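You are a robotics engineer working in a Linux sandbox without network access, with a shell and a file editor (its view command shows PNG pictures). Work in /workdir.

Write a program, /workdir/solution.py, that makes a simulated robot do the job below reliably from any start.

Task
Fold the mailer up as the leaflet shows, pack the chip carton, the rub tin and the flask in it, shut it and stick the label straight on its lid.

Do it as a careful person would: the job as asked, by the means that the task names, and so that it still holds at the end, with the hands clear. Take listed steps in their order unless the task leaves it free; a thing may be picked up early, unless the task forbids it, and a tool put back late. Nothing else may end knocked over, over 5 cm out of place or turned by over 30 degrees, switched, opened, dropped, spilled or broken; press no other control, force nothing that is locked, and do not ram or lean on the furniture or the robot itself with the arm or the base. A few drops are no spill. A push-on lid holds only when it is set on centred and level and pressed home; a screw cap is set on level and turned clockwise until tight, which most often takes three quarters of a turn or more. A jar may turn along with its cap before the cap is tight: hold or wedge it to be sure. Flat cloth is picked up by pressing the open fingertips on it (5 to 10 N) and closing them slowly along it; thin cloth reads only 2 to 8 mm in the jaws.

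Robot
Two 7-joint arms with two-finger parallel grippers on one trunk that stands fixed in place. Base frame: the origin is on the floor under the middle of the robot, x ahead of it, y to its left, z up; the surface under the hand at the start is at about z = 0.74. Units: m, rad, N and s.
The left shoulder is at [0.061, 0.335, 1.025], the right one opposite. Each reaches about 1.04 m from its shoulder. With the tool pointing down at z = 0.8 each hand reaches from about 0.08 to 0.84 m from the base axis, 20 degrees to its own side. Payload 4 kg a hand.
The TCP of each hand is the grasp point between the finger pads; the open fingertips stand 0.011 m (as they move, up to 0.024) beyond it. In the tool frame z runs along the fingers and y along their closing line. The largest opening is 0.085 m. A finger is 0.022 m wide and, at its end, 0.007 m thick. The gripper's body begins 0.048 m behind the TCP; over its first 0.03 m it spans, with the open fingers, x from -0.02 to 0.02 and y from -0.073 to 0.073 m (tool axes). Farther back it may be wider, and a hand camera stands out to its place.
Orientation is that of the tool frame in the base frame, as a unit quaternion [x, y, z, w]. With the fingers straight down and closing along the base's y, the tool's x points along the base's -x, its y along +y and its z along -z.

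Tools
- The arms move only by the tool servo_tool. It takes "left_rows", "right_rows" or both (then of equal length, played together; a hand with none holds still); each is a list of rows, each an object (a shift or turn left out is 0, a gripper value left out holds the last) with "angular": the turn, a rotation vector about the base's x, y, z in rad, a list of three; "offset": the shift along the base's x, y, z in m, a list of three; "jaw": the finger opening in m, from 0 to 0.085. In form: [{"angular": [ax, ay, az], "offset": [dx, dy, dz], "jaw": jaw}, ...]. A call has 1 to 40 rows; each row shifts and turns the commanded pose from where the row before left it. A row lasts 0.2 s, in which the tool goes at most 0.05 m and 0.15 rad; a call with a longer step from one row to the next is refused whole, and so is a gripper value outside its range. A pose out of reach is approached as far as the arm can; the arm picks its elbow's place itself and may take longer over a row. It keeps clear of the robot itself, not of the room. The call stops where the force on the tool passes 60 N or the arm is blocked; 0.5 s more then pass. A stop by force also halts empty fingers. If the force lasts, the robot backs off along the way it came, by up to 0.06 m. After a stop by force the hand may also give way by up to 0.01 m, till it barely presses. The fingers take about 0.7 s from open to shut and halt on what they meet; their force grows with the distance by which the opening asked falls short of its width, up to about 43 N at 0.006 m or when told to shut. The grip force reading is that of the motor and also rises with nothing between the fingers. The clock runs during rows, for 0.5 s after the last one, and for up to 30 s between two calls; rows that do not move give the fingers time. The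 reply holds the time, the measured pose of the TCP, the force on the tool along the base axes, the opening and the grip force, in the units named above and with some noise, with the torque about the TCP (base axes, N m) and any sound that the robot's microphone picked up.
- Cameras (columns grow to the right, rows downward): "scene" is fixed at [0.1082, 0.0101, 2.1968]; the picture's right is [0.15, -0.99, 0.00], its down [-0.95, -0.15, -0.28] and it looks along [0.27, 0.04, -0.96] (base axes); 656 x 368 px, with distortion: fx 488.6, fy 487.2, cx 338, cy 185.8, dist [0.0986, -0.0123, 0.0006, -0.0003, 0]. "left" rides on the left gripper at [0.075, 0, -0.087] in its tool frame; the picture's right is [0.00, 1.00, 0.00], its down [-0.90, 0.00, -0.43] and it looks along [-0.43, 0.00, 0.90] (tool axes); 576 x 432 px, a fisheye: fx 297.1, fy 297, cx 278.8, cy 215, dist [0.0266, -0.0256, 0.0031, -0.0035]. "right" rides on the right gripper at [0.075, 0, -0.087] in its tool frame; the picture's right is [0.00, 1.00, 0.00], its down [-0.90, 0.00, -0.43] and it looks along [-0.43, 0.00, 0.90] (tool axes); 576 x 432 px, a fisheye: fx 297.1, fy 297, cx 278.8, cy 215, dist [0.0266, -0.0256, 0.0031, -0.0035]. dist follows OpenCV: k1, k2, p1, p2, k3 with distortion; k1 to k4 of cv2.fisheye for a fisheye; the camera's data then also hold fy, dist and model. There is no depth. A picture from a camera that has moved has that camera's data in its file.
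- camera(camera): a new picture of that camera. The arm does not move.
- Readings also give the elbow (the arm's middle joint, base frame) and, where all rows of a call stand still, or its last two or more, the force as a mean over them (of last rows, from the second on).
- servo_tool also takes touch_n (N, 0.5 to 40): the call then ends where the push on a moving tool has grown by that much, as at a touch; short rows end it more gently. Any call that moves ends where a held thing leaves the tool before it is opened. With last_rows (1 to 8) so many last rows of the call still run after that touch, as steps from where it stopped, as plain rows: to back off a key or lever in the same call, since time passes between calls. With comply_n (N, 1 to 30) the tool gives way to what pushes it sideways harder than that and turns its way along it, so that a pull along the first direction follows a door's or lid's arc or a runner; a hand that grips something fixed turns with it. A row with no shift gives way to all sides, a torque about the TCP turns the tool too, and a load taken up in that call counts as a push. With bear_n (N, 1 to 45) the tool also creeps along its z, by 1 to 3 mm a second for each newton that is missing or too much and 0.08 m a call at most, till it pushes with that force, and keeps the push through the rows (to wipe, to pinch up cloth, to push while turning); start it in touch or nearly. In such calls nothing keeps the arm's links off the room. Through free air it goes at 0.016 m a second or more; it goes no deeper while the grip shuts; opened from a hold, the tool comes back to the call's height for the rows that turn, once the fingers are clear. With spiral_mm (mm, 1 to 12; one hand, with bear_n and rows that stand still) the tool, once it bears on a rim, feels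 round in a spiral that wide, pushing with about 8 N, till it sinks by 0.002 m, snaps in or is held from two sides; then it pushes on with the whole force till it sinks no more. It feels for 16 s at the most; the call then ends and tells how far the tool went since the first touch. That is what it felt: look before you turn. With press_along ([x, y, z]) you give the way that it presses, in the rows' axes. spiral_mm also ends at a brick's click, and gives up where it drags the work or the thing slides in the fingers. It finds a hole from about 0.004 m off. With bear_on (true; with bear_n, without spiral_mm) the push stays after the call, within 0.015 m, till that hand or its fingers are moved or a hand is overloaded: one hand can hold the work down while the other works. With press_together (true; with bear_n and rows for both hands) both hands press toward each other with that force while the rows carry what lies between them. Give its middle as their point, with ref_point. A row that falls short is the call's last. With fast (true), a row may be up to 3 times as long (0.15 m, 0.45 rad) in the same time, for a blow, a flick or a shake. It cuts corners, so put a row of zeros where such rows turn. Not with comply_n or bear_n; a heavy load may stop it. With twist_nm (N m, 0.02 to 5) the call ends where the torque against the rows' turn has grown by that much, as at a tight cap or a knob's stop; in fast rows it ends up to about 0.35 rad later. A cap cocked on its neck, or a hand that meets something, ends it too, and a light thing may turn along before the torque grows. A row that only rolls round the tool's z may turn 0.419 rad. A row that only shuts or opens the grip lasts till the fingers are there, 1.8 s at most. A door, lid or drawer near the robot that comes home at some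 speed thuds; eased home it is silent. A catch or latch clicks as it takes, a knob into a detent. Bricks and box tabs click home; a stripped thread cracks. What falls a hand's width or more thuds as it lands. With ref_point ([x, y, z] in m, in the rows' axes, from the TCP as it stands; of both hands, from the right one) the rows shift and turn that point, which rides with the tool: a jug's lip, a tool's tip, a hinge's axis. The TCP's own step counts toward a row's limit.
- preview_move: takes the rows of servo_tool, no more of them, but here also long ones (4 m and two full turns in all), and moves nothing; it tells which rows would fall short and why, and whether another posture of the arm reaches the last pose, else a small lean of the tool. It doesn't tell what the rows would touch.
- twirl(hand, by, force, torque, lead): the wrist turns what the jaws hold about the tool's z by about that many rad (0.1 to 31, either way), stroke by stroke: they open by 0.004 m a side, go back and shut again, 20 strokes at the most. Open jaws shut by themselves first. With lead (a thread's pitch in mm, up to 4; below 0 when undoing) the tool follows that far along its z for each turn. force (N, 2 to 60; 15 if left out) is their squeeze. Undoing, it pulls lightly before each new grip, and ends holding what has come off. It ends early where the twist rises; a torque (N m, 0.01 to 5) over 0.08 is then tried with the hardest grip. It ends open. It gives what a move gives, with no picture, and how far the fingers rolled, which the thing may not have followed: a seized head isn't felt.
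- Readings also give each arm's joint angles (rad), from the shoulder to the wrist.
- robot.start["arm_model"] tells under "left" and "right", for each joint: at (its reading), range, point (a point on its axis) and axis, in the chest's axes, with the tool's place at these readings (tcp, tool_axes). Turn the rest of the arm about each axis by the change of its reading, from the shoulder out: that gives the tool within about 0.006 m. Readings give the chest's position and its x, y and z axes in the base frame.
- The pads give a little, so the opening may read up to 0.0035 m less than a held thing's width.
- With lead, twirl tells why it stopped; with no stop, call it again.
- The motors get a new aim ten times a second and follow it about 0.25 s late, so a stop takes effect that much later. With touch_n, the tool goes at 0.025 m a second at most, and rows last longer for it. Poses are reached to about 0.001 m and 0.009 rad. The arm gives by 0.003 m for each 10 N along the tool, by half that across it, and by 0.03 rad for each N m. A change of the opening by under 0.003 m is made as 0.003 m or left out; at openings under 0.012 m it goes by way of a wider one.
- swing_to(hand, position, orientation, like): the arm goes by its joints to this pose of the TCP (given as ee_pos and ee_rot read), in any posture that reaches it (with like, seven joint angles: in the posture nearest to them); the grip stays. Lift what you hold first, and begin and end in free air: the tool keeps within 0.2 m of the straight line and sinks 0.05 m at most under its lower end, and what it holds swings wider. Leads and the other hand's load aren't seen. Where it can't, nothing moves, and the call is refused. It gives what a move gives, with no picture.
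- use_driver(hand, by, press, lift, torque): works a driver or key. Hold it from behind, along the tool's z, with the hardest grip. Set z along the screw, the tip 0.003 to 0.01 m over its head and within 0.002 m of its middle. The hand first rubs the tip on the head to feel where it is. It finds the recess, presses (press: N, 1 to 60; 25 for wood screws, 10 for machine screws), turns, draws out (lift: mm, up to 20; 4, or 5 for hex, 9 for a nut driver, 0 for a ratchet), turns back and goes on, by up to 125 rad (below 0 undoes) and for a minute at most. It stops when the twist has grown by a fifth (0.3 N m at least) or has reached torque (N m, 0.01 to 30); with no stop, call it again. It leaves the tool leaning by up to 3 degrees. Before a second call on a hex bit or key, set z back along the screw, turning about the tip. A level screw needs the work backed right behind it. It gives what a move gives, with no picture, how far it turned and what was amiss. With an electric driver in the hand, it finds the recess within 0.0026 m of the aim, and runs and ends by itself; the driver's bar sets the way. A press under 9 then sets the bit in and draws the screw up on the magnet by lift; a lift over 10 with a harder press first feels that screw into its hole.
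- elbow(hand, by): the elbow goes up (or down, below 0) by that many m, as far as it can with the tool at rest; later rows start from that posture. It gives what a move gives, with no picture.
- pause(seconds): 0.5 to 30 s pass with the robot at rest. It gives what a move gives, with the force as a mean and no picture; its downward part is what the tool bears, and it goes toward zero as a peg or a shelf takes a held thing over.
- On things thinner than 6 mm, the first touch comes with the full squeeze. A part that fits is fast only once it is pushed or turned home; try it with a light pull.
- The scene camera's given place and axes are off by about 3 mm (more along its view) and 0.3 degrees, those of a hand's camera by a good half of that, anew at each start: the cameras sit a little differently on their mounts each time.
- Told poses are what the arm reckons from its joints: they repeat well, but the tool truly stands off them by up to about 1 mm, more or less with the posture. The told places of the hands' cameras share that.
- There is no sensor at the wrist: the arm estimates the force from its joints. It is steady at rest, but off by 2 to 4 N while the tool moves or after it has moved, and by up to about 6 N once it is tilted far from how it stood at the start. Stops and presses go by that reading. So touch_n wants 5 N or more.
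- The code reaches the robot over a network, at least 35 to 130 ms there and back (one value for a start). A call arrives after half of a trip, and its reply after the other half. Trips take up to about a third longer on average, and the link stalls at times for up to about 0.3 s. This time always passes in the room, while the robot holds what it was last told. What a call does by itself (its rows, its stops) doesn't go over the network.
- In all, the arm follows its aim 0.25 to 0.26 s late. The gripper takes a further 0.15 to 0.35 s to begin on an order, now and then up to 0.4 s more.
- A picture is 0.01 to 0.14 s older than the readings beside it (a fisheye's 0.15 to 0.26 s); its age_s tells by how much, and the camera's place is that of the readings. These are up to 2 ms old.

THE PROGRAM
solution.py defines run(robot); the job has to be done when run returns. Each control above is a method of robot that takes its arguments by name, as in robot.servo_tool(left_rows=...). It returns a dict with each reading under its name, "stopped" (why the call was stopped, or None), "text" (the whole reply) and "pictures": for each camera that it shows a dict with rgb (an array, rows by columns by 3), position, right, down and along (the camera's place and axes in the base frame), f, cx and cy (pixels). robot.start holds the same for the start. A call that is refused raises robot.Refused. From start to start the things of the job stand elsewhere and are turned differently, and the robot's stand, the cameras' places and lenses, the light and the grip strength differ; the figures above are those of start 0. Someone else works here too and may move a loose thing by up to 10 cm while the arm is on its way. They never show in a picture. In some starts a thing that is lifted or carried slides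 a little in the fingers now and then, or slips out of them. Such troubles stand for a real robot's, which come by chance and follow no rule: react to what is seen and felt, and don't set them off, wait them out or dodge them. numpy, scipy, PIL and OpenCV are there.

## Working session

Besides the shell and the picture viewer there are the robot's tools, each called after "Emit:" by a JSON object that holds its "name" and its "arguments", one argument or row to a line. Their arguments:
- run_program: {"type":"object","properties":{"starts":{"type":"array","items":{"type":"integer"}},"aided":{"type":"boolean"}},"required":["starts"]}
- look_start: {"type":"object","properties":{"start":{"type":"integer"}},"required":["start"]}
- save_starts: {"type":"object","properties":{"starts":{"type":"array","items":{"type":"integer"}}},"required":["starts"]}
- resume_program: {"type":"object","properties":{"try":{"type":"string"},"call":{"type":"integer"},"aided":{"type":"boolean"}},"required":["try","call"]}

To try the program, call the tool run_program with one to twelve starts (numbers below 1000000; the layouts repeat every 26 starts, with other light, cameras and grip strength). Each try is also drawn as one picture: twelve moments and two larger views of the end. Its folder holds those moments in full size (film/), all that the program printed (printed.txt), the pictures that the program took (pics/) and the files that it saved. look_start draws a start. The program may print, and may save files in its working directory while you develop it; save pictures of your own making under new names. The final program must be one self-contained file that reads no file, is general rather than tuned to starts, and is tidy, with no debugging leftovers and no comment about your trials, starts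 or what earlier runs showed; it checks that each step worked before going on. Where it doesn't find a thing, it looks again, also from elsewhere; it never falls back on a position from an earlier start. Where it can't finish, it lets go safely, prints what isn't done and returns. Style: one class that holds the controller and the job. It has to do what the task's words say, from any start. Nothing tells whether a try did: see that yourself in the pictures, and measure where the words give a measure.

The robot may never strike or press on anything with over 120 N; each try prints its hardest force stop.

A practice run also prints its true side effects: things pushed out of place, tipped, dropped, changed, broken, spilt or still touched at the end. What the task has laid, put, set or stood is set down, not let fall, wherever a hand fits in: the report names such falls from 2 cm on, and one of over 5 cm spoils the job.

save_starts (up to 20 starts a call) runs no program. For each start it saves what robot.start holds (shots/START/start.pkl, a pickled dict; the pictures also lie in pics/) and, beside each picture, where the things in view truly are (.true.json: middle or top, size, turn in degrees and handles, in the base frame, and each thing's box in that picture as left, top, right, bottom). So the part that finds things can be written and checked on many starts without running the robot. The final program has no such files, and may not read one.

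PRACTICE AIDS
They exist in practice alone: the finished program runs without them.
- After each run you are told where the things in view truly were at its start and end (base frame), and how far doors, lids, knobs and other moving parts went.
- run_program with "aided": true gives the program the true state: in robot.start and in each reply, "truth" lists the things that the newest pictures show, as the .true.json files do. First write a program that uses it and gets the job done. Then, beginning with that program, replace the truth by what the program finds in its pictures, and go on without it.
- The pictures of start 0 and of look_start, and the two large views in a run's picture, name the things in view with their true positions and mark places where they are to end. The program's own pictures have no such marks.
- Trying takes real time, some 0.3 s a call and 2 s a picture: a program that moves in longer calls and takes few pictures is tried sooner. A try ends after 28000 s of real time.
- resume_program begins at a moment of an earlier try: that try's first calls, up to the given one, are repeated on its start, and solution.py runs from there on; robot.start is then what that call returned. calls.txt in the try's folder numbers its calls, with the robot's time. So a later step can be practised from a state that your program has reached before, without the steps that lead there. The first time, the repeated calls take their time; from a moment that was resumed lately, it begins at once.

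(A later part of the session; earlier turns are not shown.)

Emit:
{"name": "run_program", "arguments": {
  "starts": [569,46,49,36,31,71],
  "aided": true
}}

```text
start 569: the program ran to its end; ended at 228 s after 99 calls; force stops 0; side effects: none; picture: runs/079_start569/film.png
truly, at the start (base frame, m): mailer middle [0.699, 0.047, 0.741], turned 93.0 degrees; chip carton middle [0.468, 0.3, 0.748], turned -174.0 degrees; mailer inside top [0.695, 0.046, 0.743], turned 93.0 degrees; rub tin middle [0.418, 0.184, 0.748], turned -128.0 degrees; flask middle [0.609, 0.376, 0.748], turned 97.0 degrees; label middle [0.572, -0.368, 0.815], turned -78.0 degrees; mailer left lid wing middle [0.518, -0.077, 0.741], turned to 0.0 degrees (shut 90.0, open 0.0); mailer tuck flap middle [0.423, 0.031, 0.741], turned to -0.0 degrees (shut 90.0, open 0.0); mailer lid middle [0.512, 0.036, 0.741], turned to -0.0 degrees (shut 90.0, open 0.0); mailer right lid wing middle [0.505, 0.149, 0.741], turned to 0.0 degrees (shut 90.0, open 0.0); mailer left back ear middle [0.613, -0.08, 0.741], turned to 0.0 degrees (shut 90.0, open 0.0); mailer back wall middle [0.604, 0.041, 0.741], turned to -0.0 degrees (shut 90.0, open 0.0); mailer right back ear middle [0.599, 0.163, 0.741], turned to 0.0 degrees (shut 90.0, open 0.0); mailer right inner wall middle [0.687, 0.257, 0.741], turned to 0.0 degrees (shut 90.0, open 0.0); mailer right wall top middle [0.689, 0.219, 0.741], turned to 0.0 degrees (shut 90.0, open 0.0); mailer left outer wall middle [0.706, -0.087, 0.741], turned to -0.0 degrees (shut 90.0, open 0.0)
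truly, at the end (base frame, m): mailer middle [0.439, -0.002, 0.742], turned -88.0 degrees; chip carton middle [0.468, 0.35, 0.748], turned -174.0 degrees; mailer inside top [0.443, -0.002, 0.743], turned -88.0 degrees; rub tin middle [0.392, 0.453, 0.748], turned -128.0 degrees; flask middle [0.609, 0.376, 0.748], turned 97.0 degrees; label middle [0.572, -0.368, 0.815], turned -78.0 degrees; mailer left outer wall middle [0.435, 0.132, 0.742], turned to 0.0 degrees (shut 90.0, open 0.0); mailer left wall top middle [0.434, 0.171, 0.742], turned to -0.2 degrees (shut 90.0, open 0.0); mailer left inner wall middle [0.433, 0.209, 0.742], turned to 0.4 degrees (shut 90.0, open 0.0); mailer right inner wall middle [0.446, -0.213, 0.742], turned to -0.1 degrees (shut 90.0, open 0.0); mailer left front ear middle [0.342, 0.117, 0.742], turned to 0.3 degrees (shut 90.0, open 0.0); mailer left back ear middle [0.529, 0.123, 0.742], turned to 0.7 degrees (shut 90.0, open 0.0); mailer right wall top middle [0.445, -0.174, 0.742], turned to 0.3 degrees (shut 90.0, open 0.0); label feeder middle [0.606, -0.361, 0.777], turned -78.0 degrees; mailer right outer wall middle [0.444, -0.136, 0.742], turned to 0.0 degrees (shut 90.0, open 0.0); mailer front wall middle [0.345, -0.005, 0.742], turned to 0.0 degrees (shut 90.0, open 0.0)
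truly, parts that move: mailer left lid wing turns from 90 (shut) to 0 (open) degrees: 0 at the start, 0 to 0.2 on the way, 0.2 at the end; mailer tuck flap turns from 90 (shut) to 0 (open) degrees: -0 at the start, -0 to -0 on the way, 0 at the end; mailer lid turns from 90 (shut) to 0 (open) degrees: -0 at the start, -0 to -0 on the way, 0 at the end; mailer right lid wing turns from 90 (shut) to 0 (open) degrees: 0 at the start, 0 to 0 on the way, 0 at the end; mailer left back ear turns from 90 (shut) to 0 (open) degrees: 0 at the start, 0 to 0.7 on the way, 0.7 at the end; mailer back wall turns from 90 (shut) to 0 (open) degrees: -0 at the start, -0 to -0 on the way, -0 at the end; mailer right back ear turns from 90 (shut) to 0 (open) degrees: 0 at the start, 0 to 0.1 on the way, 0.1 at the end; mailer right inner wall turns from 90 (shut) to 0 (open) degrees: 0 at the start, -0.1 to 0 on the way, -0.1 at the end

start 46: the program ran to its end; ended at 127 s after 60 calls; force stops 0; side effects: none; picture: runs/079_start46/film.png
truly, at the start (base frame, m): mailer middle [0.525, 0.121, 0.741], turned -11.0 degrees; chip carton middle [0.369, 0.475, 0.748], turned -160.0 degrees; mailer inside top [0.526, 0.125, 0.743], turned -11.0 degrees; rub tin middle [0.362, 0.324, 0.748], turned 67.0 degrees; flask middle [0.525, 0.553, 0.748], turned 104.0 degrees; label middle [0.551, -0.197, 0.815], turned -91.0 degrees; mailer left front ear middle [0.389, 0.052, 0.741], turned to -0.0 degrees (shut 90.0, open 0.0); mailer left outer wall middle [0.394, 0.146, 0.741], turned to -0.0 degrees (shut 90.0, open 0.0); mailer left wall top middle [0.356, 0.154, 0.741], turned to 0.0 degrees (shut 90.0, open 0.0); mailer front wall middle [0.508, 0.029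, 0.741], turned to 0.0 degrees (shut 90.0, open 0.0); mailer left inner wall middle [0.318, 0.161, 0.741], turned to 0.0 degrees (shut 90.0, open 0.0); mailer tuck flap middle [0.578, 0.393, 0.741], turned to -0.0 degrees (shut 90.0, open 0.0); mailer left back ear middle [0.424, 0.235, 0.741], turned to 0.0 degrees (shut 90.0, open 0.0); mailer left lid wing middle [0.449, 0.327, 0.741], turned to 0.0 degrees (shut 90.0, open 0.0); mailer lid middle [0.561, 0.305, 0.741], turned to -0.0 degrees (shut 90.0, open 0.0); mailer back wall middle [0.543, 0.214, 0.741], turned to -0.0 degrees (shut 90.0, open 0.0)
truly, at the end (base frame, m): mailer middle [0.447, 0.152, 0.742], turned -88.0 degrees; chip carton middle [0.359, 0.614, 0.748], turned -161.0 degrees; mailer inside top [0.451, 0.153, 0.743], turned -88.0 degrees; rub tin middle [0.343, 0.585, 0.764], turned 66.0 degrees; flask middle [0.525, 0.553, 0.748], turned 104.0 degrees; label middle [0.551, -0.197, 0.815], turned -91.0 degrees; mailer left outer wall middle [0.444, 0.286, 0.742], turned to 0.3 degrees (shut 90.0, open 0.0); mailer left wall top middle [0.443, 0.325, 0.742], turned to -0.2 degrees (shut 90.0, open 0.0); mailer left inner wall middle [0.441, 0.363, 0.742], turned to -0.4 degrees (shut 90.0, open 0.0); mailer right inner wall middle [0.453, -0.059, 0.742], turned to 0.4 degrees (shut 90.0, open 0.0); mailer left front ear middle [0.351, 0.271, 0.742], turned to 0.1 degrees (shut 90.0, open 0.0); mailer left back ear middle [0.537, 0.276, 0.742], turned to 0.9 degrees (shut 90.0, open 0.0); mailer right wall top middle [0.452, -0.02, 0.742], turned to 0.4 degrees (shut 90.0, open 0.0); label feeder middle [0.586, -0.198, 0.777], turned -91.0 degrees; mailer right outer wall middle [0.451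, 0.018, 0.742], turned to 0.0 degrees (shut 90.0, open 0.0); mailer front wall middle [0.353, 0.15, 0.742], turned to -0.1 degrees (shut 90.0, open 0.0)
truly, parts that move: mailer left front ear turns from 90 (shut) to 0 (open) degrees: -0 at the start, -0 to 0.1 on the way, 0.1 at the end; mailer left outer wall turns from 90 (shut) to 0 (open) degrees: -0 at the start, -0 to 0.3 on the way, 0.3 at the end; mailer left wall top turns from 90 (shut) to 0 (open) degrees: 0 at the start, -0.2 to 0 on the way, -0.2 at the end; mailer front wall turns from 90 (shut) to 0 (open) degrees: 0 at the start, -0.1 to 0 on the way, -0.1 at the end; mailer left inner wall turns from 90 (shut) to 0 (open) degrees: 0 at the start, -0.4 to 0 on the way, -0.4 at the end; mailer tuck flap turns from 90 (shut) to 0 (open) degrees: -0 at the start, -0 to -0 on the way, -0 at the end; mailer left back ear turns from 90 (shut) to 0 (open) degrees: 0 at the start, 0 to 1.8 on the way, 0.9 at the end; mailer left lid wing turns from 90 (shut) to 0 (open) degrees: 0 at the start, 0 to 0 on the way, 0 at the end

start 49: the program ran to its end; ended at 238 s after 115 calls; force stops 0; side effects: none; picture: runs/079_start49/film.png
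truly, at the start (base frame, m): mailer middle [0.699, 0.047, 0.741], turned 93.0 degrees; chip carton middle [0.468, 0.3, 0.748], turned -174.0 degrees; mailer inside top [0.695, 0.046, 0.743], turned 93.0 degrees; rub tin middle [0.418, 0.184, 0.748], turned -128.0 degrees; flask middle [0.609, 0.376, 0.748], turned 97.0 degrees; label middle [0.572, -0.368, 0.815], turned -78.0 degrees; mailer left lid wing middle [0.518, -0.077, 0.741], turned to 0.0 degrees (shut 90.0, open 0.0); mailer left back ear middle [0.613, -0.08, 0.741], turned to 0.0 degrees (shut 90.0, open 0.0); mailer lid middle [0.512, 0.036, 0.741], turned to -0.0 degrees (shut 90.0, open 0.0); label feeder middle [0.606, -0.361, 0.777], turned -78.0 degrees; mailer left wall top middle [0.708, -0.126, 0.741], turned to 0.0 degrees (shut 90.0, open 0.0); mailer left inner wall middle [0.711, -0.164, 0.741], turned to 0.0 degrees (shut 90.0, open 0.0); mailer left outer wall middle [0.706, -0.087, 0.741], turned to -0.0 degrees (shut 90.0, open 0.0); mailer right inner wall middle [0.687, 0.257, 0.741], turned to 0.0 degrees (shut 90.0, open 0.0); mailer tuck flap middle [0.423, 0.031, 0.741], turned to -0.0 degrees (shut 90.0, open 0.0); mailer back wall middle [0.604, 0.041, 0.741], turned to -0.0 degrees (shut 90.0, open 0.0)
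truly, at the end (base frame, m): mailer middle [0.448, 0.003, 0.742], turned -90.0 degrees; chip carton middle [0.47, 0.351, 0.748], turned -174.0 degrees; mailer inside top [0.452, 0.003, 0.743], turned -90.0 degrees; rub tin middle [0.395, 0.449, 0.748], turned -128.0 degrees; flask middle [0.609, 0.376, 0.748], turned 97.0 degrees; label middle [0.572, -0.368, 0.815], turned -78.0 degrees; mailer left outer wall middle [0.448, 0.137, 0.742], turned to 0.0 degrees (shut 90.0, open 0.0); mailer left wall top middle [0.448, 0.176, 0.742], turned to -0.2 degrees (shut 90.0, open 0.0); mailer left inner wall middle [0.448, 0.214, 0.742], turned to 0.4 degrees (shut 90.0, open 0.0); mailer left front ear middle [0.355, 0.125, 0.742], turned to 0.7 degrees (shut 90.0, open 0.0); mailer right inner wall middle [0.447, -0.208, 0.742], turned to -0.1 degrees (shut 90.0, open 0.0); mailer left back ear middle [0.541, 0.124, 0.742], turned to 0.5 degrees (shut 90.0, open 0.0); mailer right wall top middle [0.447, -0.17, 0.742], turned to 0.2 degrees (shut 90.0, open 0.0); label feeder middle [0.606, -0.361, 0.777], turned -78.0 degrees; mailer front wall middle [0.353, 0.003, 0.742], turned to -0.0 degrees (shut 90.0, open 0.0); mailer right outer wall middle [0.447, -0.131, 0.742], turned to -0.0 degrees (shut 90.0, open 0.0)
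truly, parts that move: mailer left lid wing turns from 90 (shut) to 0 (open) degrees: 0 at the start, 0 to 0.2 on the way, 0.2 at the end; mailer left back ear turns from 90 (shut) to 0 (open) degrees: 0 at the start, 0 to 0.5 on the way, 0.5 at the end; mailer lid turns from 90 (shut) to 0 (open) degrees: -0 at the start, -0 to -0 on the way, 0 at the end; mailer left wall top turns from 90 (shut) to 0 (open) degrees: 0 at the start, -0.3 to 0.5 on the way, -0.2 at the end; mailer left inner wall turns from 90 (shut) to 0 (open) degrees: 0 at the start, 0 to 0.4 on the way, 0.4 at the end; mailer left outer wall turns from 90 (shut) to 0 (open) degrees: -0 at the start, -0 to 0.4 on the way, 0 at the end; mailer right inner wall turns from 90 (shut) to 0 (open) degrees: 0 at the start, -0.1 to 0 on the way, -0.1 at the end; mailer tuck flap turns from 90 (shut) to 0 (open) degrees: -0 at the start, -0 to -0 on the way, 0 at the end

start 36: the program ran to its end; ended at 87 s after 38 calls; force stops 0; side effects: none; picture: runs/079_start36/film.png
truly, at the start (base frame, m): mailer middle [0.454, 0.074, 0.741], turned -116.0 degrees; chip carton middle [0.509, 0.464, 0.748], turned 92.0 degrees; mailer inside top [0.458, 0.073, 0.743], turned -116.0 degrees; rub tin middle [0.403, 0.466, 0.748], turned 129.0 degrees; flask middle [0.606, 0.438, 0.748], turned -115.0 degrees; label middle [0.504, -0.267, 0.815], turned -84.0 degrees; mailer right front ear middle [0.317, 0.007, 0.741], turned to -0.0 degrees (shut 90.0, open 0.0); mailer right outer wall middle [0.395, -0.046, 0.741], turned to -0.0 degrees (shut 90.0, open 0.0); mailer front wall middle [0.37, 0.116, 0.741], turned to 0.0 degrees (shut 90.0, open 0.0); mailer right wall top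 middle [0.378, -0.081, 0.741], turned to 0.0 degrees (shut 90.0, open 0.0); mailer right inner wall middle [0.361, -0.115, 0.741], turned to 0.0 degrees (shut 90.0, open 0.0); mailer right back ear middle [0.484, -0.076, 0.741], turned to 0.0 degrees (shut 90.0, open 0.0); mailer left inner wall middle [0.548, 0.264, 0.741], turned to 0.0 degrees (shut 90.0, open 0.0); mailer back wall middle [0.539, 0.032, 0.741], turned to -0.0 degrees (shut 90.0, open 0.0); mailer left front ear middle [0.425, 0.224, 0.741], turned to -0.0 degrees (shut 90.0, open 0.0); mailer left wall top middle [0.531, 0.229, 0.741], turned to 0.0 degrees (shut 90.0, open 0.0)
truly, at the end (base frame, m): mailer middle [0.454, 0.092, 0.742], turned -91.0 degrees; chip carton middle [0.509, 0.464, 0.748], turned 92.0 degrees; mailer inside top [0.458, 0.092, 0.743], turned -91.0 degrees; rub tin middle [0.403, 0.466, 0.748], turned 129.0 degrees; flask middle [0.606, 0.438, 0.748], turned -115.0 degrees; label middle [0.504, -0.267, 0.815], turned -84.0 degrees; mailer left outer wall middle [0.457, 0.226, 0.742], turned to 0.0 degrees (shut 90.0, open 0.0); mailer left wall top middle [0.458, 0.265, 0.742], turned to 0.0 degrees (shut 90.0, open 0.0); label feeder middle [0.539, -0.263, 0.777], turned -84.0 degrees; mailer left front ear middle [0.364, 0.216, 0.742], turned to 0.1 degrees (shut 90.0, open 0.0); mailer left inner wall middle [0.459, 0.304, 0.742], turned to -0.0 degrees (shut 90.0, open 0.0); mailer right inner wall middle [0.45, -0.119, 0.742], turned to 0.0 degrees (shut 90.0, open 0.0); mailer left back ear middle [0.55, 0.212, 0.742], turned to 0.0 degrees (shut 90.0, open 0.0); mailer right wall top middle [0.451, -0.08, 0.741], turned to 0.0 degrees (shut 90.0, open 0.0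); mailer front wall middle [0.36, 0.094, 0.742], turned to 0.0 degrees (shut 90.0, open 0.0); mailer right outer wall middle [0.451, -0.041, 0.742], turned to -0.0 degrees (shut 90.0, open 0.0)
truly, parts that move: mailer right front ear turns from 90 (shut) to 0 (open) degrees: -0 at the start, -0 to -0 on the way, -0 at the end; mailer right outer wall turns from 90 (shut) to 0 (open) degrees: -0 at the start, -0 to -0 on the way, -0 at the end; mailer front wall turns from 90 (shut) to 0 (open) degrees: 0 at the start, 0 to 0 on the way, 0 at the end; mailer right wall top turns from 90 (shut) to 0 (open) degrees: 0 at the start, 0 to 0 on the way, 0 at the end; mailer right inner wall turns from 90 (shut) to 0 (open) degrees: 0 at the start, 0 to 0 on the way, 0 at the end; mailer right back ear turns from 90 (shut) to 0 (open) degrees: 0 at the start, 0 to 0.3 on the way, 0.3 at the end; mailer left inner wall turns from 90 (shut) to 0 (open) degrees: 0 at the start, 0 to 0 on the way, -0 at the end; mailer back wall turns from 90 (shut) to 0 (open) degrees: -0 at the start, -0 to -0 on the way, -0 at the end

start 31: the program ran to its end; ended at 184 s after 81 calls; force stops 0; side effects: none; picture: runs/079_start31/film.png
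truly, at the start (base frame, m): mailer middle [0.513, -0.046, 0.741], turned 46.0 degrees; chip carton middle [0.777, 0.161, 0.748], turned -125.0 degrees; mailer inside top [0.51, -0.044, 0.743], turned 46.0 degrees; rub tin middle [0.468, 0.283, 0.748], turned -110.0 degrees; flask middle [0.592, 0.238, 0.748], turned 76.0 degrees; label middle [0.424, -0.419, 0.815], turned -98.0 degrees; mailer left front ear middle [0.495, -0.198, 0.741], turned to -0.0 degrees (shut 90.0, open 0.0); mailer left outer wall middle [0.42, -0.143, 0.741], turned to -0.0 degrees (shut 90.0, open 0.0); mailer left wall top middle [0.392, -0.171, 0.741], turned to -0.0 degrees (shut 90.0, open 0.0); mailer left inner wall middle [0.366, -0.198, 0.741], turned to 0.0 degrees (shut 90.0, open 0.0); mailer front wall middle [0.58, -0.112, 0.741], turned to 0.0 degrees (shut 90.0, open 0.0); label feeder middle [0.459, -0.423, 0.777], turned -98.0 degrees; mailer right lid wing middle [0.457, 0.165, 0.741], turned to 0.0 degrees (shut 90.0, open 0.0); mailer lid middle [0.378, 0.084, 0.741], turned to -0.0 degrees (shut 90.0, open 0.0); mailer tuck flap middle [0.314, 0.146, 0.741], turned to -0.0 degrees (shut 90.0, open 0.0); mailer left back ear middle [0.361, -0.069, 0.741], turned to 0.0 degrees (shut 90.0, open 0.0)
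truly, at the end (base frame, m): mailer middle [0.447, -0.021, 0.742], turned -89.0 degrees; chip carton middle [0.777, 0.161, 0.748], turned -125.0 degrees; mailer inside top [0.451, -0.02, 0.743], turned -89.0 degrees; rub tin middle [0.473, 0.331, 0.748], turned -113.0 degrees; flask middle [0.592, 0.238, 0.748], turned 76.0 degrees; label middle [0.424, -0.419, 0.815], turned -98.0 degrees; label feeder middle [0.459, -0.423, 0.777], turned -98.0 degrees; mailer left outer wall middle [0.444, 0.113, 0.741], turned to -0.0 degrees (shut 90.0, open 0.0); mailer left wall top middle [0.443, 0.152, 0.742], turned to 0.0 degrees (shut 90.0, open 0.0); mailer left inner wall middle [0.442, 0.19, 0.742], turned to 0.0 degrees (shut 90.0, open 0.0); mailer left front ear middle [0.351, 0.098, 0.742], turned to 0.8 degrees (shut 90.0, open 0.0); mailer right inner wall middle [0.452, -0.232, 0.742], turned to 0.0 degrees (shut 90.0, open 0.0); mailer left back ear middle [0.537, 0.103, 0.742], turned to 0.5 degrees (shut 90.0, open 0.0); mailer right wall top middle [0.451, -0.193, 0.742], turned to 0.3 degrees (shut 90.0, open 0.0); mailer front wall middle [0.353, -0.023, 0.742], turned to 0.0 degrees (shut 90.0, open 0.0); mailer right outer wall middle [0.45, -0.155, 0.741], turned to -0.0 degrees (shut 90.0, open 0.0)
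truly, parts that move: mailer left front ear turns from 90 (shut) to 0 (open) degrees: -0 at the start, -0 to 0.8 on the way, 0.8 at the end; mailer left outer wall turns from 90 (shut) to 0 (open) degrees: -0 at the start, -0 to -0 on the way, -0 at the end; mailer left wall top turns from 90 (shut) to 0 (open) degrees: -0 at the start, -0 to -0 on the way, 0 at the end; mailer left inner wall turns from 90 (shut) to 0 (open) degrees: 0 at the start, 0 to 0 on the way, 0 at the end; mailer front wall turns from 90 (shut) to 0 (open) degrees: 0 at the start, 0 to 0 on the way, 0 at the end; mailer right lid wing turns from 90 (shut) to 0 (open) degrees: 0 at the start, 0 to 0 on the way, 0 at the end; mailer lid turns from 90 (shut) to 0 (open) degrees: -0 at the start, -0 to -0 on the way, 0 at the end; mailer tuck flap turns from 90 (shut) to 0 (open) degrees: -0 at the start, -0 to -0 on the way, 0 at the end

start 71: the program ran to its end; ended at 224 s after 102 calls; force stops 0; side effects: none; picture: runs/079_start71/film.png
truly, at the start (base frame, m): mailer middle [0.505, -0.181, 0.741], turned 64.0 degrees; chip carton middle [0.424, 0.209, 0.748], turned -95.0 degrees; mailer inside top [0.501, -0.179, 0.743], turned 64.0 degrees; rub tin middle [0.333, 0.291, 0.748], turned -93.0 degrees; flask middle [0.526, 0.316, 0.748], turned 84.0 degrees; label middle [0.335, -0.494, 0.815], turned -77.0 degrees; mailer back wall middle [0.42, -0.139, 0.741], turned to -0.0 degrees (shut 90.0, open 0.0); mailer left back ear middle [0.368, -0.249, 0.741], turned to 0.0 degrees (shut 90.0, open 0.0); mailer right inner wall middle [0.598, 0.009, 0.741], turned to 0.0 degrees (shut 90.0, open 0.0); mailer lid middle [0.337, -0.098, 0.741], turned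 to -0.0 degrees (shut 90.0, open 0.0); mailer left outer wall middle [0.446, -0.301, 0.741], turned to -0.0 degrees (shut 90.0, open 0.0); mailer right lid wing middle [0.387, 0.004, 0.741], turned to 0.0 degrees (shut 90.0, open 0.0); mailer right back ear middle [0.475, -0.031, 0.741], turned to 0.0 degrees (shut 90.0, open 0.0); mailer left lid wing middle [0.287, -0.2, 0.741], turned to 0.0 degrees (shut 90.0, open 0.0); mailer right wall top middle [0.581, -0.025, 0.741], turned to 0.0 degrees (shut 90.0, open 0.0); mailer left wall top middle [0.429, -0.336, 0.741], turned to 0.0 degrees (shut 90.0, open 0.0)
truly, at the end (base frame, m): mailer middle [0.39, -0.019, 0.742], turned -92.0 degrees; chip carton middle [0.631, 0.262, 0.748], turned -95.0 degrees; mailer inside top [0.394, -0.019, 0.743], turned -92.0 degrees; rub tin middle [0.351, 0.326, 0.748], turned -93.0 degrees; flask middle [0.526, 0.316, 0.748], turned 84.0 degrees; label middle [0.335, -0.494, 0.815], turned -77.0 degrees; mailer left outer wall middle [0.394, 0.115, 0.742], turned to -0.0 degrees (shut 90.0, open 0.0); mailer left wall top middle [0.395, 0.153, 0.742], turned to 0.0 degrees (shut 90.0, open 0.0); mailer left inner wall middle [0.396, 0.192, 0.742], turned to 0.0 degrees (shut 90.0, open 0.0); mailer left front ear middle [0.301, 0.105, 0.742], turned to 0.1 degrees (shut 90.0, open 0.0); mailer right inner wall middle [0.383, -0.23, 0.742], turned to 0.0 degrees (shut 90.0, open 0.0); mailer left back ear middle [0.487, 0.099, 0.742], turned to 0.3 degrees (shut 90.0, open 0.0); mailer right wall top middle [0.385, -0.192, 0.742], turned to 0.0 degrees (shut 90.0, open 0.0); label feeder middle [0.369, -0.486, 0.777], turned -77.0 degrees; mailer right outer wall middle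 [0.386, -0.153, 0.742], turned to 0.0 degrees (shut 90.0, open 0.0); mailer front wall middle [0.296, -0.016, 0.742], turned to 0.1 degrees (shut 90.0, open 0.0)
truly, parts that move: mailer back wall turns from 90 (shut) to 0 (open) degrees: -0 at the start, -0 to -0 on the way, -0 at the end; mailer left back ear turns from 90 (shut) to 0 (open) degrees: 0 at the start, 0 to 0.6 on the way, 0.3 at the end; mailer right inner wall turns from 90 (shut) to 0 (open) degrees: 0 at the start, 0 to 0 on the way, 0 at the end; mailer lid turns from 90 (shut) to 0 (open) degrees: -0 at the start, -0 to -0 on the way, -0 at the end; mailer left outer wall turns from 90 (shut) to 0 (open) degrees: -0 at the start, -0 to -0 on the way, -0 at the end; mailer right lid wing turns from 90 (shut) to 0 (open) degrees: 0 at the start, 0 to 0 on the way, 0 at the end; mailer right back ear turns from 90 (shut) to 0 (open) degrees: 0 at the start, 0 to 0.1 on the way, 0.1 at the end; mailer left lid wing turns from 90 (shut) to 0 (open) degrees: 0 at the start, 0 to 0 on the way, 0 at the end
```

```bash
cd /workdir/runs; for d in 079*; do echo "# $d"; grep -h "slide_blank<act\|FIT look\|TROUBLE\|END\|!!" $d/log.txt | awk '/slide_blank/{n++; if(n%4!=3) next} {print}' | cut -c1-140; done
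```

```text
# 079_start31
  FIT look [20, 22] 514,-45,46 err (1.1,-0.1,-0.3) share 0.97 m-97235  0.2s
35 89s set_aside<remove l(232,288,0) F(0,-2,2) o55.2 !! TOUCH 
  FIT look [43, 45] 514,-45,46 err (1.1,0.0,-0.2) share 0.97 m-97369  0.2s
55 129s slide_blank<act l(53,-208,6) F(5,-1,4) r(-218,6,0) F(0,-2,4)  | mailer(527,-163,742,-13,0)
  FIT look [61, 63] 527,-161,-13 err (0.1,1.8,-0.1) share 0.96 m-100792  0.2s
73 174s slide_blank<act l(-79,290,-0) F(-1,-4,8) r(-114,-73,0) F(4,-1,6)  | mailer(453,-38,742,-83,0)
  FIT look [79, 81] 449,-19,-89 err (-1.8,1.6,0.5) share 0.96 m-87749  0.2s
END 184s
# 079_start36
  FIT look [20, 22] 455,74,-117 err (-0.4,1.0,-0.5) share 0.98 m-90015  0.2s
31 79s slide_blank<act l(-129,-145,-0) F(-2,4,3) r(100,120,-0) F(4,-0,2)  | mailer(455,92,742,-91,0)
  FIT look [36, 38] 455,92,-91 err (-0.3,0.6,-0.4) share 0.98 m-88467  0.2s
END 87s
# 079_start46
  FIT look [18, 20] 525,121,-11 err (-0.3,0.3,0.2) share 0.98 m-101314  0.2s
33 81s set_aside<remove l(-268,415,16) F(-1,-1,3) o54.7 !! TOUCH 
  FIT look [41, 43] 525,121,-11 err (-0.3,0.2,0.2) share 0.98 m-100879  0.3s
52 117s slide_blank<act l(-45,192,-0) F(-4,1,6) r(-108,-159,-0) F(4,-2,5)  | mailer(461,152,742,-86,0)
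  FIT look [58, 60] 447,153,-88 err (-0.8,-0.3,-0.5) share 0.98 m-88957  0.2s
END 127s
# 079_start49
  FIT look [20, 22] 698,48,93 err (1.0,0.8,0.2) share 0.98 m-85455  0.2s
35 91s set_aside<remove l(315,203,0) F(-0,0,2) o51.1 !! TOUCH 
53 120s set_aside<remove l(411,286,1) F(-0,-1,2) o55.4 !! TOUCH 
  FIT look [61, 63] 698,48,93 err (1.0,1.0,0.2) share 0.97 m-84869  0.3s
72 158s slide_blank<act l(-30,-13,3) F(2,-1,7) r(-204,254,3) F(-3,-7,8)  | mailer(602,-107,742,27,0)
  FIT look [79, 81] 564,-88,11 err (-0.5,1.2,0.3) share 0.99 m-98406  0.3s
90 196s slide_blank<act l(-159,75,-0) F(1,1,4) r(160,-74,0) F(2,-3,2)  
  FIT look [97, 99] 438,3,-87 err (-1.1,-0.1,0.0) share 0.96 m-90236  0.3s
106 226s slide_blank<act l(-169,-74,7) F(-1,2,1) r(166,74,6) F(2,1,1)  
  FIT look [113, 115] 447,4,-90 err (-1.4,-0.9,0.0) share 0.97 m-88695  0.2s
END 238s
# 079_start569
  FIT look [20, 22] 700,46,93 err (-1.4,-0.8,-0.1) share 0.96 m-85584  0.2s
35 99s set_aside<remove l(317,205,1) F(-1,0,1) o50.9 !! TOUCH 
53 128s set_aside<remove l(418,291,1) F(0,-0,1) o55.1 !! TOUCH 
  FIT look [61, 63] 700,46,93 err (-1.1,-0.8,-0.0) share 0.97 m-86284  0.2s
72 165s slide_blank<act l(-53,20,3) F(2,-1,6) r(-193,263,2) F(-5,-7,12)  | mailer(561,-132,741,22,0)
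  FIT look [79, 81] 550,-125,17 err (0.9,-0.4,0.4) share 0.96 m-97545  0.3s
90 206s slide_blank<act l(-163,75,1) F(-3,4,8) r(160,-77,-0) F(3,-3,4)  
  FIT look [97, 99] 441,-2,-88 err (-0.0,1.5,-0.3) share 0.96 m-90886  0.2s
END 228s
# 079_start71
  FIT look [20, 22] 505,-180,64 err (1.0,0.9,-0.2) share 0.94 m-98157  0.2s
35 88s set_aside<remove l(377,357,0) F(-1,1,2) o56.5 !! TOUCH 
53 113s set_aside<remove l(442,78,0) F(-1,1,2) o51.5 !! TOUCH 
  FIT look [61, 63] 505,-180,64 err (0.8,0.9,-0.2) share 0.94 m-98170  0.2s
73 154s slide_blank<act l(245,246,0) F(9,6,12) r(46,-42,0) F(-10,-15,4)  | mailer(477,-4,741,144,0)
  FIT look [79, 81] 413,28,-166 err (0.6,0.1,-0.4) share 0.92 m-93695  0.2s
91 191s slide_blank<act l(-164,-76,-0) F(-1,-4,7) r(161,76,-0) F(1,4,8)  
  FIT look [100, 102] 389,-18,-92 err (-0.8,-0.7,0.3) share 0.98 m-91587  0.3s
END 224s
```

```bash
cd /workdir/dev; ls; ./S -r 079_start46 10 60
```

```text
L
P
Q
R
R2
S
base0.py
clear.py
core.py
core_old.py
debug.py
dry.py
dryall.sh
ed.py
final_v1.py
lay2.pkl
layouts.py
mk.sh
mklay.py
mont.py
off.py
ops.py
ops_old.py
pic.py
src
swv.py
t_c.py
t_cage.py
t_cap.py
t_e2.py
t_edge.py
t_feat.py
t_fit.py
t_g2.py
t_g3.py
t_g4.py
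t_g5.py
t_g6.py
t_g7.py
t_g8.py
t_goods.py
t_leaf.py
t_map.py
t_out.py
t_s2.py
t_slide.py
t_sur.py
tiles.py
util.py
10 38s travel<survey l(520,170,310) F(-0,0,-0)
  TABLE 0.282 0.674 0.782 0.780,-0.110,0.832,0.306
  FIT survey [6, 8, 12, 14] 525,121,-11 err (-0.3,-0.3,0.2) share 0.98 m-109868  0.3s
  GOODS [6, 8, 12, 14] carton:(0.5,-0.2,-2.0) tin:(1.8,-2.0,2.0) flask:(-1.7,0.8,1.0)
  LABEL [6, 8, 12, 14] (-0.0,-0.6,-0.4)
15 45s travel<post r(503,-169,200) F(-1,-1,-1)
16 52s travel<post l(505,262,199) F(0,-1,-1)
  FIT look [18, 20] 525,121,-11 err (-0.3,0.3,0.2) share 0.98 m-101314  0.2s
== slide the blank square @20 54.8s
== move the rub tin aside @20 54.8s
21 62s travel<search l(-205,200,268) F(0,-0,-1)
  GOODS [23] tin:(-1.4,-0.6,-1.0)
24 67s travel<pick l(-200,160,51) F(-0,-1,-0)
  GOODS [26] tin:(0.9,0.4,2.0)
27 71s pick<set_aside l(-199,162,21) F(-0,-1,-0) o79.2
28 73s pick<set_aside l(-200,162,0) F(-0,-0,-0) o79.2
29 75s pick<set_aside l(-200,162,0) F(-2,1,16) o55.2
30 76s pick<set_aside l(-200,162,17) F(-1,0,-2) o55.2  | held(-7,-1,12,-0)
31 79s set_aside<remove l(-267,414,20) F(2,-4,7) o55.7  | carton(358,614,748,-161,0) held(-7,-0,16,10)
32 80s set_aside<remove l(-267,415,15) F(-1,-5,30) o55.2  | held(-6,-1,11,3)
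33 81s set_aside<remove l(-268,415,16) F(-1,-1,3) o54.7 !! TOUCH
34 82s let_go<set_aside l(-268,414,18) F(-1,-1,0) o69.1  | tin(343,585,764,66,0)
35 83s let_go<set_aside l(-267,414,79) F(-0,-0,-0) o69.1
36 84s set_aside<remove l(-267,414,84) F(-0,-1,-0)
  GOODS [38] tin:(7.5,1.3,3.0)
39 95s travel<post l(-47,133,200) F(-0,-0,-1)
  FIT look [41, 43] 525,121,-11 err (-0.3,0.2,0.2) share 0.98 m-100879  0.3s
== slide the blank square @43 97.1s
44 101s travel<slide_blank l(-166,78,58) F(-1,-1,-1)
45 104s travel<slide_blank r(165,-78,58) F(-0,1,-0)
  FIT watch [47, 49] 525,120,-11 err (-0.2,-1.5,-0.1) share 0.79 m-59811  0.2s
50 108s slide_blank<act l(-166,78,6) F(-0,0,-1) r(164,-78,6) F(-1,-1,-0)
51 109s slide_blank<act l(-162,75,0) F(-4,2,7) r(160,-74,0) F(1,-3,2)
52 117s slide_blank<act l(-45,192,-0) F(-4,1,6) r(-108,-159,-0) F(4,-2,5)  | mailer(461,152,742,-86,0)
53 118s slide_blank<act l(-44,192,-0) F(-4,1,6) r(-115,-156,-0) F(6,-5,8)  | mailer(458,154,742,-88,0)
54 119s slide_blank<act l(-44,191,58) F(0,1,-1) r(-118,-156,56) F(-3,-4,-1)  | bw=171 mailer(454,154,794,-89,10) rfe=4
55 122s travel<post r(-44,-270,201) F(-1,-3,1)  | bw=0 mailer(447,152,742,-88,0)
56 124s travel<post l(-127,152,200) F(-0,-1,-2)
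  FIT look [58, 60] 447,153,-88 err (-0.8,-0.3,-0.5) share 0.98 m-88957  0.2s
END 127s
```

```bash
cd /workdir/dev; cat src/5_table.py
```

```text
    # Making room

    def feeder_edge(self):
        """How far to the left the label feeder reaches."""
        return -0.3 if self.label is None else put(self.label, FEEDER_OUTLINE)[:, 1].max()

    def station(self, room):
        """Where the mailer is folded, with so much room between its middle and the feeder."""
        y = max(-0.02, self.feeder_edge() + room)
        return vec(min(max(0.45, self.front + 0.07), self.back(y + vec(-0.08, 0.08)).min() - 0.32), y, SQUARE)

    def table_map(self):
        return grid((self.front - 0.3, -0.75), (self.front + 0.78, self.left + 0.2), 0.005)

    def on_table(self, cells, margin):
        """Which cells of a map lie on the table, by a margin before the leaflet."""
        x, y = cells[..., 0], cells[..., 1]
        return (x > self.front) & (x < self.back(y) - margin) & (y < self.left)

    def footprint(self, name):
        return put(self.goods[name], rectangle(GOODS[name]))

    def blank_course(self, goal):
        """Places by which the flat blank slides to a goal, clear of the feeder and the leaflet."""
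        cells = self.table_map()
        fixed = cells[..., 0] > self.back(cells[..., 1])
        if self.label is not None:
            fixed |= paint(cells, [put(self.label, FEEDER_OUTLINE)])
        maps = np.dstack([distance(cells, mask) for mask in
                          [fixed] + [paint(cells, [self.footprint(name)]) for name in self.goods]])
        points = np.vstack([r[0, ::2] for r in RIMS.values()])
        pivot = 0.055 * Y  # the middle of the circle that the blank turns in
        start, end = (put(place, pivot)[:2] for place in (self.box, goal))
        short = wrap(goal[2] - self.box[2])
        vias = [start, end, (start + end) / 2] + [start + 0.05 * vec(cos(a), sin(a)) for a in range(0, 360, 45)]
        vias += [vec(self.back(y) - x, y) for x in (0.25, 0.285, 0.32) for y in np.arange(-0.15, 0.26, 0.04)]
        least, best = np.inf, None
        for via in vias:
            for twist in [short] + [short - 360 * np.sign(short)] * int(abs(short) > 120):
                for early, late in ((0, 1), (0.5, 0.5), (0.25, 0.75)):
                    knots = np.array([np.r_[at, self.box[2] + share * twist]
                                      for at, share in ((start, 0), (via, early), (via, late), (end, 1))])
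                    marks = np.r_[0, np.cumsum(np.linalg.norm(np.diff(knots, axis=0) * [1, 1, 0.004], axis=1) + 1e-6)]
                    course = np.column_stack([np.interp(span(0, marks[-1], 0.016), marks, k) for k in knots.T])
                    course[:, :2] -= pivot[1] * np.column_stack([-sin(course[:, 2]), cos(course[:, 2])])
                    swept = np.vstack([put(place, points) for place in course[1:]])
                    rows, columns = np.round((swept[:, :2] - cells[0, 0, :2]) / 0.005).astype(int).T
                    gaps = maps[rows.clip(0, len(maps) - 1), columns.clip(0, maps.shape[1] - 1)].min(0)
                    cost = (marks[-1] + 100 * max(0, 0.018 - gaps[0]) + 0.3 * np.sum(gaps[1:] < 0.025)
                            + 20 * max(0, self.front + 0.065 - course[1:, 0].min())
                            + 0.6 * np.sum(~self.cageable(course).any(0)))
                    if cost < least:
                        least, best = cost, course
        return best

    def cage(self, hand, place, corner):
        """The pose of shut fingers that stand on the table in a corner between an ear and a side wall."""
        ahead = put(place, corner * vec(0.162, 0.073, 0)) + WRIST * Z - shoulder(hand)
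        tilt = np.degrees(np.arcsin(max(0, np.linalg.norm(ahead) - 0.69) / WRIST))
        axes = turn(unit(np.cross(ahead, Z)), tilt) @ lean(-SIDES[hand] * Y)
        shape = FINGERS @ axes.T
        lowest = shape[:, 2].min()
        shape = shape[shape[:, 2] < lowest + CARD] @ turn(Z, place[2]) * corner
        tip = put(place, corner * (vec(0.1493, 0.0603, 0) + 0.0012 - shape.min(0)))
        return self.aloft(*tip[:2], np.interp(tip[0] - self.front, [0, 0.03], [0.0003, -0.002]) - lowest, axes, 0.0)

    def cageable(self, course):
        """For each corner and step of a course, whether the left hand can stand in it and the right one opposite."""
        yaws, margin = course[:, 2], np.minimum(np.arange(len(course)) * 0.004, 0.012)
        u, v = (CORNERS[:, :2] * [0.162, 0.073]).T[..., None]
        arms = np.dstack([u * cos(yaws) - v * sin(yaws), u * sin(yaws) + v * cos(yaws)])
        fine = arms[..., 1] > 0.015 + margin
        for hand, s in SIDES.items():
            tips = course[:, :2] - s * arms
            reach = np.linalg.norm(tips - shoulder(hand)[:2], axis=-1)
            fine &= (0.265 + margin < reach) & (reach < 0.81 - margin) & (tips[..., 0] > self.front - 0.035 + margin)
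        return fine[:, 1:] & fine[:, :-1]

    def slide_blank(self):
        """Slides the flat blank toward its station between two fingertips, as far as one hold allows."""
        goal = self.station(0.29)
        course = self.blank_course(goal)
        if self.clear_way(course, goal):
            return
        runs = np.cumprod(self.cageable(course), 1).sum(1)
        if not runs.any():
            raise RuntimeError("the blank lies out of the hands' reach")
        course, corner = course[:runs.max() + 1], CORNERS[runs.argmax()]
        paths = {hand: [self.cage(hand, place, -s * corner) for place in course] for hand, s in SIDES.items()}
        wide = {hand: (path[0][0] - 0.005 * SIDES[hand] * corner, *path[0][1:]) for hand, path in paths.items()}
        for hand, (tip, axes, jaw) in wide.items():
            self.travel(hand, (tip + 0.06 * Z, axes, jaw), 0.1, paths[hand])
        self.watch(*SIDES)
        self.move({hand: [(tip + 0.008 * Z, axes, jaw)] for hand, (tip, axes, jaw) in wide.items()}, 0.1)
        self.move({hand: [wide[hand], paths[hand][0]] for hand in SIDES}, 0.03)
        self.move(paths, 0.05)
        self.box = vec(*course[-1][:2], wrap(course[-1][2]))
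        self.move({hand: [(path[-1][0] + 0.06 * Z, *path[-1][1:])] for hand, path in paths.items()}, 0.1)

    def blank_ready(self):
        off = self.box - self.station(0.29)
        return abs(off[0]) < 0.012 and -0.012 < off[1] < 0.03 and abs(wrap(off[2])) < 4

    def clear_way(self, course, goal):
        """Moves the goods that lie where the blank is to pass or to be folded. Returns whether any did."""
        def blocks(name):
            return needed[paint(cells, [self.footprint(name)])].any()

        def remove(name):
            self.locate(name)
            if blocks(name):
                self.set_aside(name, needed)

        cells = self.table_map()
        swept = paint(cells, [put(place, outline) for place in course for outline in OUTLINES.values()])
        folding = paint(cells, [put(goal, outline) for outline in OUTLINES.values()])
        needed = (distance(cells, swept) < 0.016) | (distance(cells, folding) < 0.04)
        blocking = sorted(filter(blocks, self.goods), key=lambda name: -self.goods[name][1])
        for name in blocking:
            self.post("right")
            self.achieve(f"move the {name} aside", lambda: remove(name), lambda: not blocks(name), tries=4)
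        return bool(blocking)

    # Handling the goods

    def grasp(self, name):
        """Tool axes for taking one of the goods, leaning if it lies far off, with the camera clear of things."""
        centre, options = put(self.goods[name], np.zeros(3)), []
        leans = sorted(((pitch, roll) for pitch in range(-40, 41, 5) for roll in range(-12, 13, 4)),
                       key=lambda angles: abs(angles[0]) + 3 * abs(angles[1]))
        for along in np.outer([1, -1], turn(Z, self.goods[name][2]) @ X):
            for pitch, roll in leans:
                axes = turn(along, roll) @ turn(np.cross(Z, along), pitch) @ lean(along)
                if np.linalg.norm(centre + 0.06 * Z - (WRIST + 0.012) * axes[:, 2] - shoulder("left")) < 0.715:
                    crowding = self.crowding([self.aloft(*centre[:2], 0.005, axes)], self.obstacles("left"))
                    if crowding < 0.3:
                        options.append((crowding - 0.02 * np.sign(along @ vec(1, -1.7, 0)), axes))
                    break
        if not options:
            raise RuntimeError(f"the {name} lies out of the hand's reach")
        return min(options, key=lambda option: option[0])[1]

    def spot(self, name):
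        """Looks for one of the goods on the table, from one place after another."""
        x, y = self.goods.get(name, (0.55, 0.35))[:2]
        spots = [(np.clip(x - 0.02, 0.36, 0.6), y + 0.03, -Y), (0.5, 0.47, -Y), (0.58, 0.3, X), (0.4, 0.3, X),
                 (0.55, 0.2, Y)]
        return self.search("left", spots, lambda views: self.find_goods(views, [name]))

    def locate(self, name):
        if not self.spot(name):
            raise RuntimeError(f"the {name} isn't to be seen")

    def pick(self, name, then=()):
        """Takes one of the goods, a little off its middle toward the camera, and lifts it just over the others."""
        def stayed():
            off = self.goods[name] - place
            return np.linalg.norm(off[:2]) < 0.012 and abs(sin(off[2])) < 0.14

        width, confirmed = GOODS[name][1], False
        for _ in range(4):
            place, axes = self.goods[name], self.grasp(name)
            height = 0.003 + 0.012 * abs(axes[2, 0]) + 0.04 * abs(axes[2, 1])
            offset = 0.009 * unit(axes[:, 0] * [1, 1, 0])[:2]
            tip, axes, _ = self.aloft(*place[:2] + offset, height, axes)
            self.travel("left", (tip - 0.05 * axes[:, 2], axes, OPEN), 0.08, [(tip, axes, OPEN)] * 2 + list(then))
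            if not self.find_goods([self.view("left")], [name]) and not confirmed:
                self.locate(name)
                confirmed = stayed()
            elif stayed():
                break
        else:
            raise RuntimeError(f"the {name} doesn't stay put")
        tip = self.aloft(*self.goods[name][:2] + offset, height, axes)[0]
        self.run("left", [(tip - 0.02 * axes[:, 2], axes, width + 0.024)], 0.1)
        if self.run("left", [(tip, axes, width + 0.024)], touch=10):
            raise RuntimeError(f"the fingers met something beside the {name}")
        self.grip("left", width - 0.008)
        self.task["left"] = name
        self.check_grip(name)
        self.shift("left", 0.022 * Z, 0.06)
        return height

    def check_grip(self, name):
        if not -0.006 < self.now["left_opening"] - GOODS[name][1] < 0.006:
            raise RuntimeError(f"the {name} isn't in the fingers")

    def set_aside(self, name, needed):
        """Puts one of the goods on the nearest bare spot within easy reach."""
        cells = self.table_map()
        taken = paint(cells, [self.footprint(other) for other in self.goods if other != name]
                      + [put(self.box, outline) for outline in OUTLINES.values()])
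        spare = np.minimum.reduce([distance(cells, needed) - 0.064, distance(cells, taken) - 0.084,
                                   distance(cells, ~self.on_table(cells, 0.03)) - 0.058])
        reach = np.linalg.norm(cells[..., :2] - shoulder("left")[:2], axis=-1)
        cost = np.linalg.norm(cells[..., :2] - self.goods[name][:2], axis=-1) + 30 * np.maximum(0, -spare)
        cost[(reach < 0.29) | (reach > 0.67) | (cells[..., 1] < self.box[1])] = np.inf
        spot = cells[np.unravel_index(cost.argmin(), cost.shape)]
        self.pick(name, [self.aloft(*spot[:2], 0.025, self.grasp(name))])
        self.shift("left", turn(Z, -self.frame[2]) @ (spot - put(self.goods[name], np.zeros(3))), 0.1)
        self.check_grip(name)
        self.goods[name] = vec(*spot[:2], self.goods[name][2])
        self.shift("left", -0.014 * Z, 0.06)
        self.shift("left", -0.014 * Z, 0.02, touch=6)
        self.let_go("left")
        self.grip("left", OPEN)
        if not self.find_goods([self.view("left")], [name]):
            self.locate(name)

    def pack(self, name):
        """Lays one of the goods in the mailer, on those that are in it."""
        self.look("left")
        if not self.spot(name):
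            return self.pat_down(name)
        u, v, _ = local(self.box, put(self.goods[name], np.zeros(3)))
        if u > -0.18 and abs(v) < 0.12:
            self.bring(vec(self.box[0], max(self.box[1] - u - 0.21, self.feeder_edge() + 0.16), SQUARE))
        if self.grasp(name)[2, 2] > -cos(3):
            cells = self.table_map()
            self.set_aside(name, distance(cells, paint(cells, [put(self.box, OUTLINES["base"])])) < 0.1)
        axes, jaw, level = lean(-Y), GOODS[name][1] - 0.008, GOODS_HEIGHT * len(self.packed)
        way_in = [(vec(u, v, 0.088), axes, jaw) for u, v in ((-0.19, -0.035), (-0.1, -0.035), (0, -0.03), (0, -0.005))]
        beside = vec(-0.19, -0.035, 0.025), axes, jaw
        height = self.pick(name)
        self.travel("left", beside, 0.025, way_in)
        self.check_grip(name)
        self.watch("right")
        rest = CARD + level + height
        self.run("left", way_in, 0.12)
        touched = (self.run("left", [(vec(0, -0.005, rest + 0.009), axes, jaw)], touch=10)
                   or self.shift("left", -(0.018 + level) * Z, 0.02, touch=6))
        self.check_grip(name)
        if not touched or self.tip("left")[2] > rest + 0.016:
            self.run("left", way_in[::-1] + [beside], 0.12)
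            raise RuntimeError(f"the {name} doesn't come to rest in the mailer")
        self.task["left"] = None
        self.packed.append(name)
        del self.goods[name]
        self.grip("left", jaw + 0.02)
        self.run("left", [(tip + 0.012 * Z, axes, jaw + 0.02) for tip, _, _ in way_in[::-1]])

    def pat_down(self, name):
        """Feels in the mailer for a thing that has slipped out above it, and works it flat and off the wall."""
        u, v, _ = local(self.box, put(self.goods.get(name, np.zeros(3)), np.zeros(3)))
        if abs(u) > 0.13 or abs(v) > 0.07:
            raise RuntimeError(f"the {name} isn't to be seen")
        u, below = max(u, -0.055), GOODS_HEIGHT * len(self.packed)
        if u < -0.03:
            self.take_handle("right")
        for v, inward in ((-0.04, 0), (-0.005, 0.02 * (u < -0.03))):
            self.travel("left", (vec(u, v, 0.11), lean(-Y), 0.0), 0.11)
            self.shift("left", -0.1 * Z, touch=8)
            height = self.tip("left")[2] - CARD
            for step in (-0.004 * Z, inward * X, 0.09 * Z):
                self.shift("left", step, 0.05)
        self.let_go("right")
        if not below * (u > -0.02) + 0.008 < height < below + 2 * GOODS_HEIGHT:
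            raise RuntimeError(f"the {name} isn't felt lying in the mailer")
        self.packed.append(name)
        del self.goods[name]
```

```bash
cd /workdir; ls -d tries/* 2>/dev/null | tail -5; ls; d=$(ls -d */079_start46* 2>/dev/null); echo $d; ls $d $d/film $d/pics; head -c 2500 $d/printed.txt
```

```text
dev
geo.py
pics
runs
shots
solution.py
start0
runs/079_start46
runs/079_start46:
calls.txt
dev.pkl
film
film.png
log.txt
pics
printed.txt
solution.py

runs/079_start46/film:
00_0s.png
01_18s.png
02_24s.png
03_38s.png
04_52s.png
05_62s.png
06_75s.png
07_80s.png
08_95s.png
09_106s.png
10_117s.png
11_127s.png

runs/079_start46/pics:
000_left.json
000_left.png
000_right.json
000_right.png
000_scene.json
000_scene.png
009_left.json
009_left.png
011_right.json
011_right.png
017_left.json
017_left.png
019_right.json
019_right.png
025_right.json
025_right.png
027_left.json
027_left.png
031_left.json
031_left.png
035_left.json
035_left.png
050_left.json
050_left.png
054_right.json
054_right.png
056_left.json
056_left.png
061_left.json
061_left.png
063_right.json
063_right.png
075_right.json
075_right.png
077_left.json
077_left.png
```

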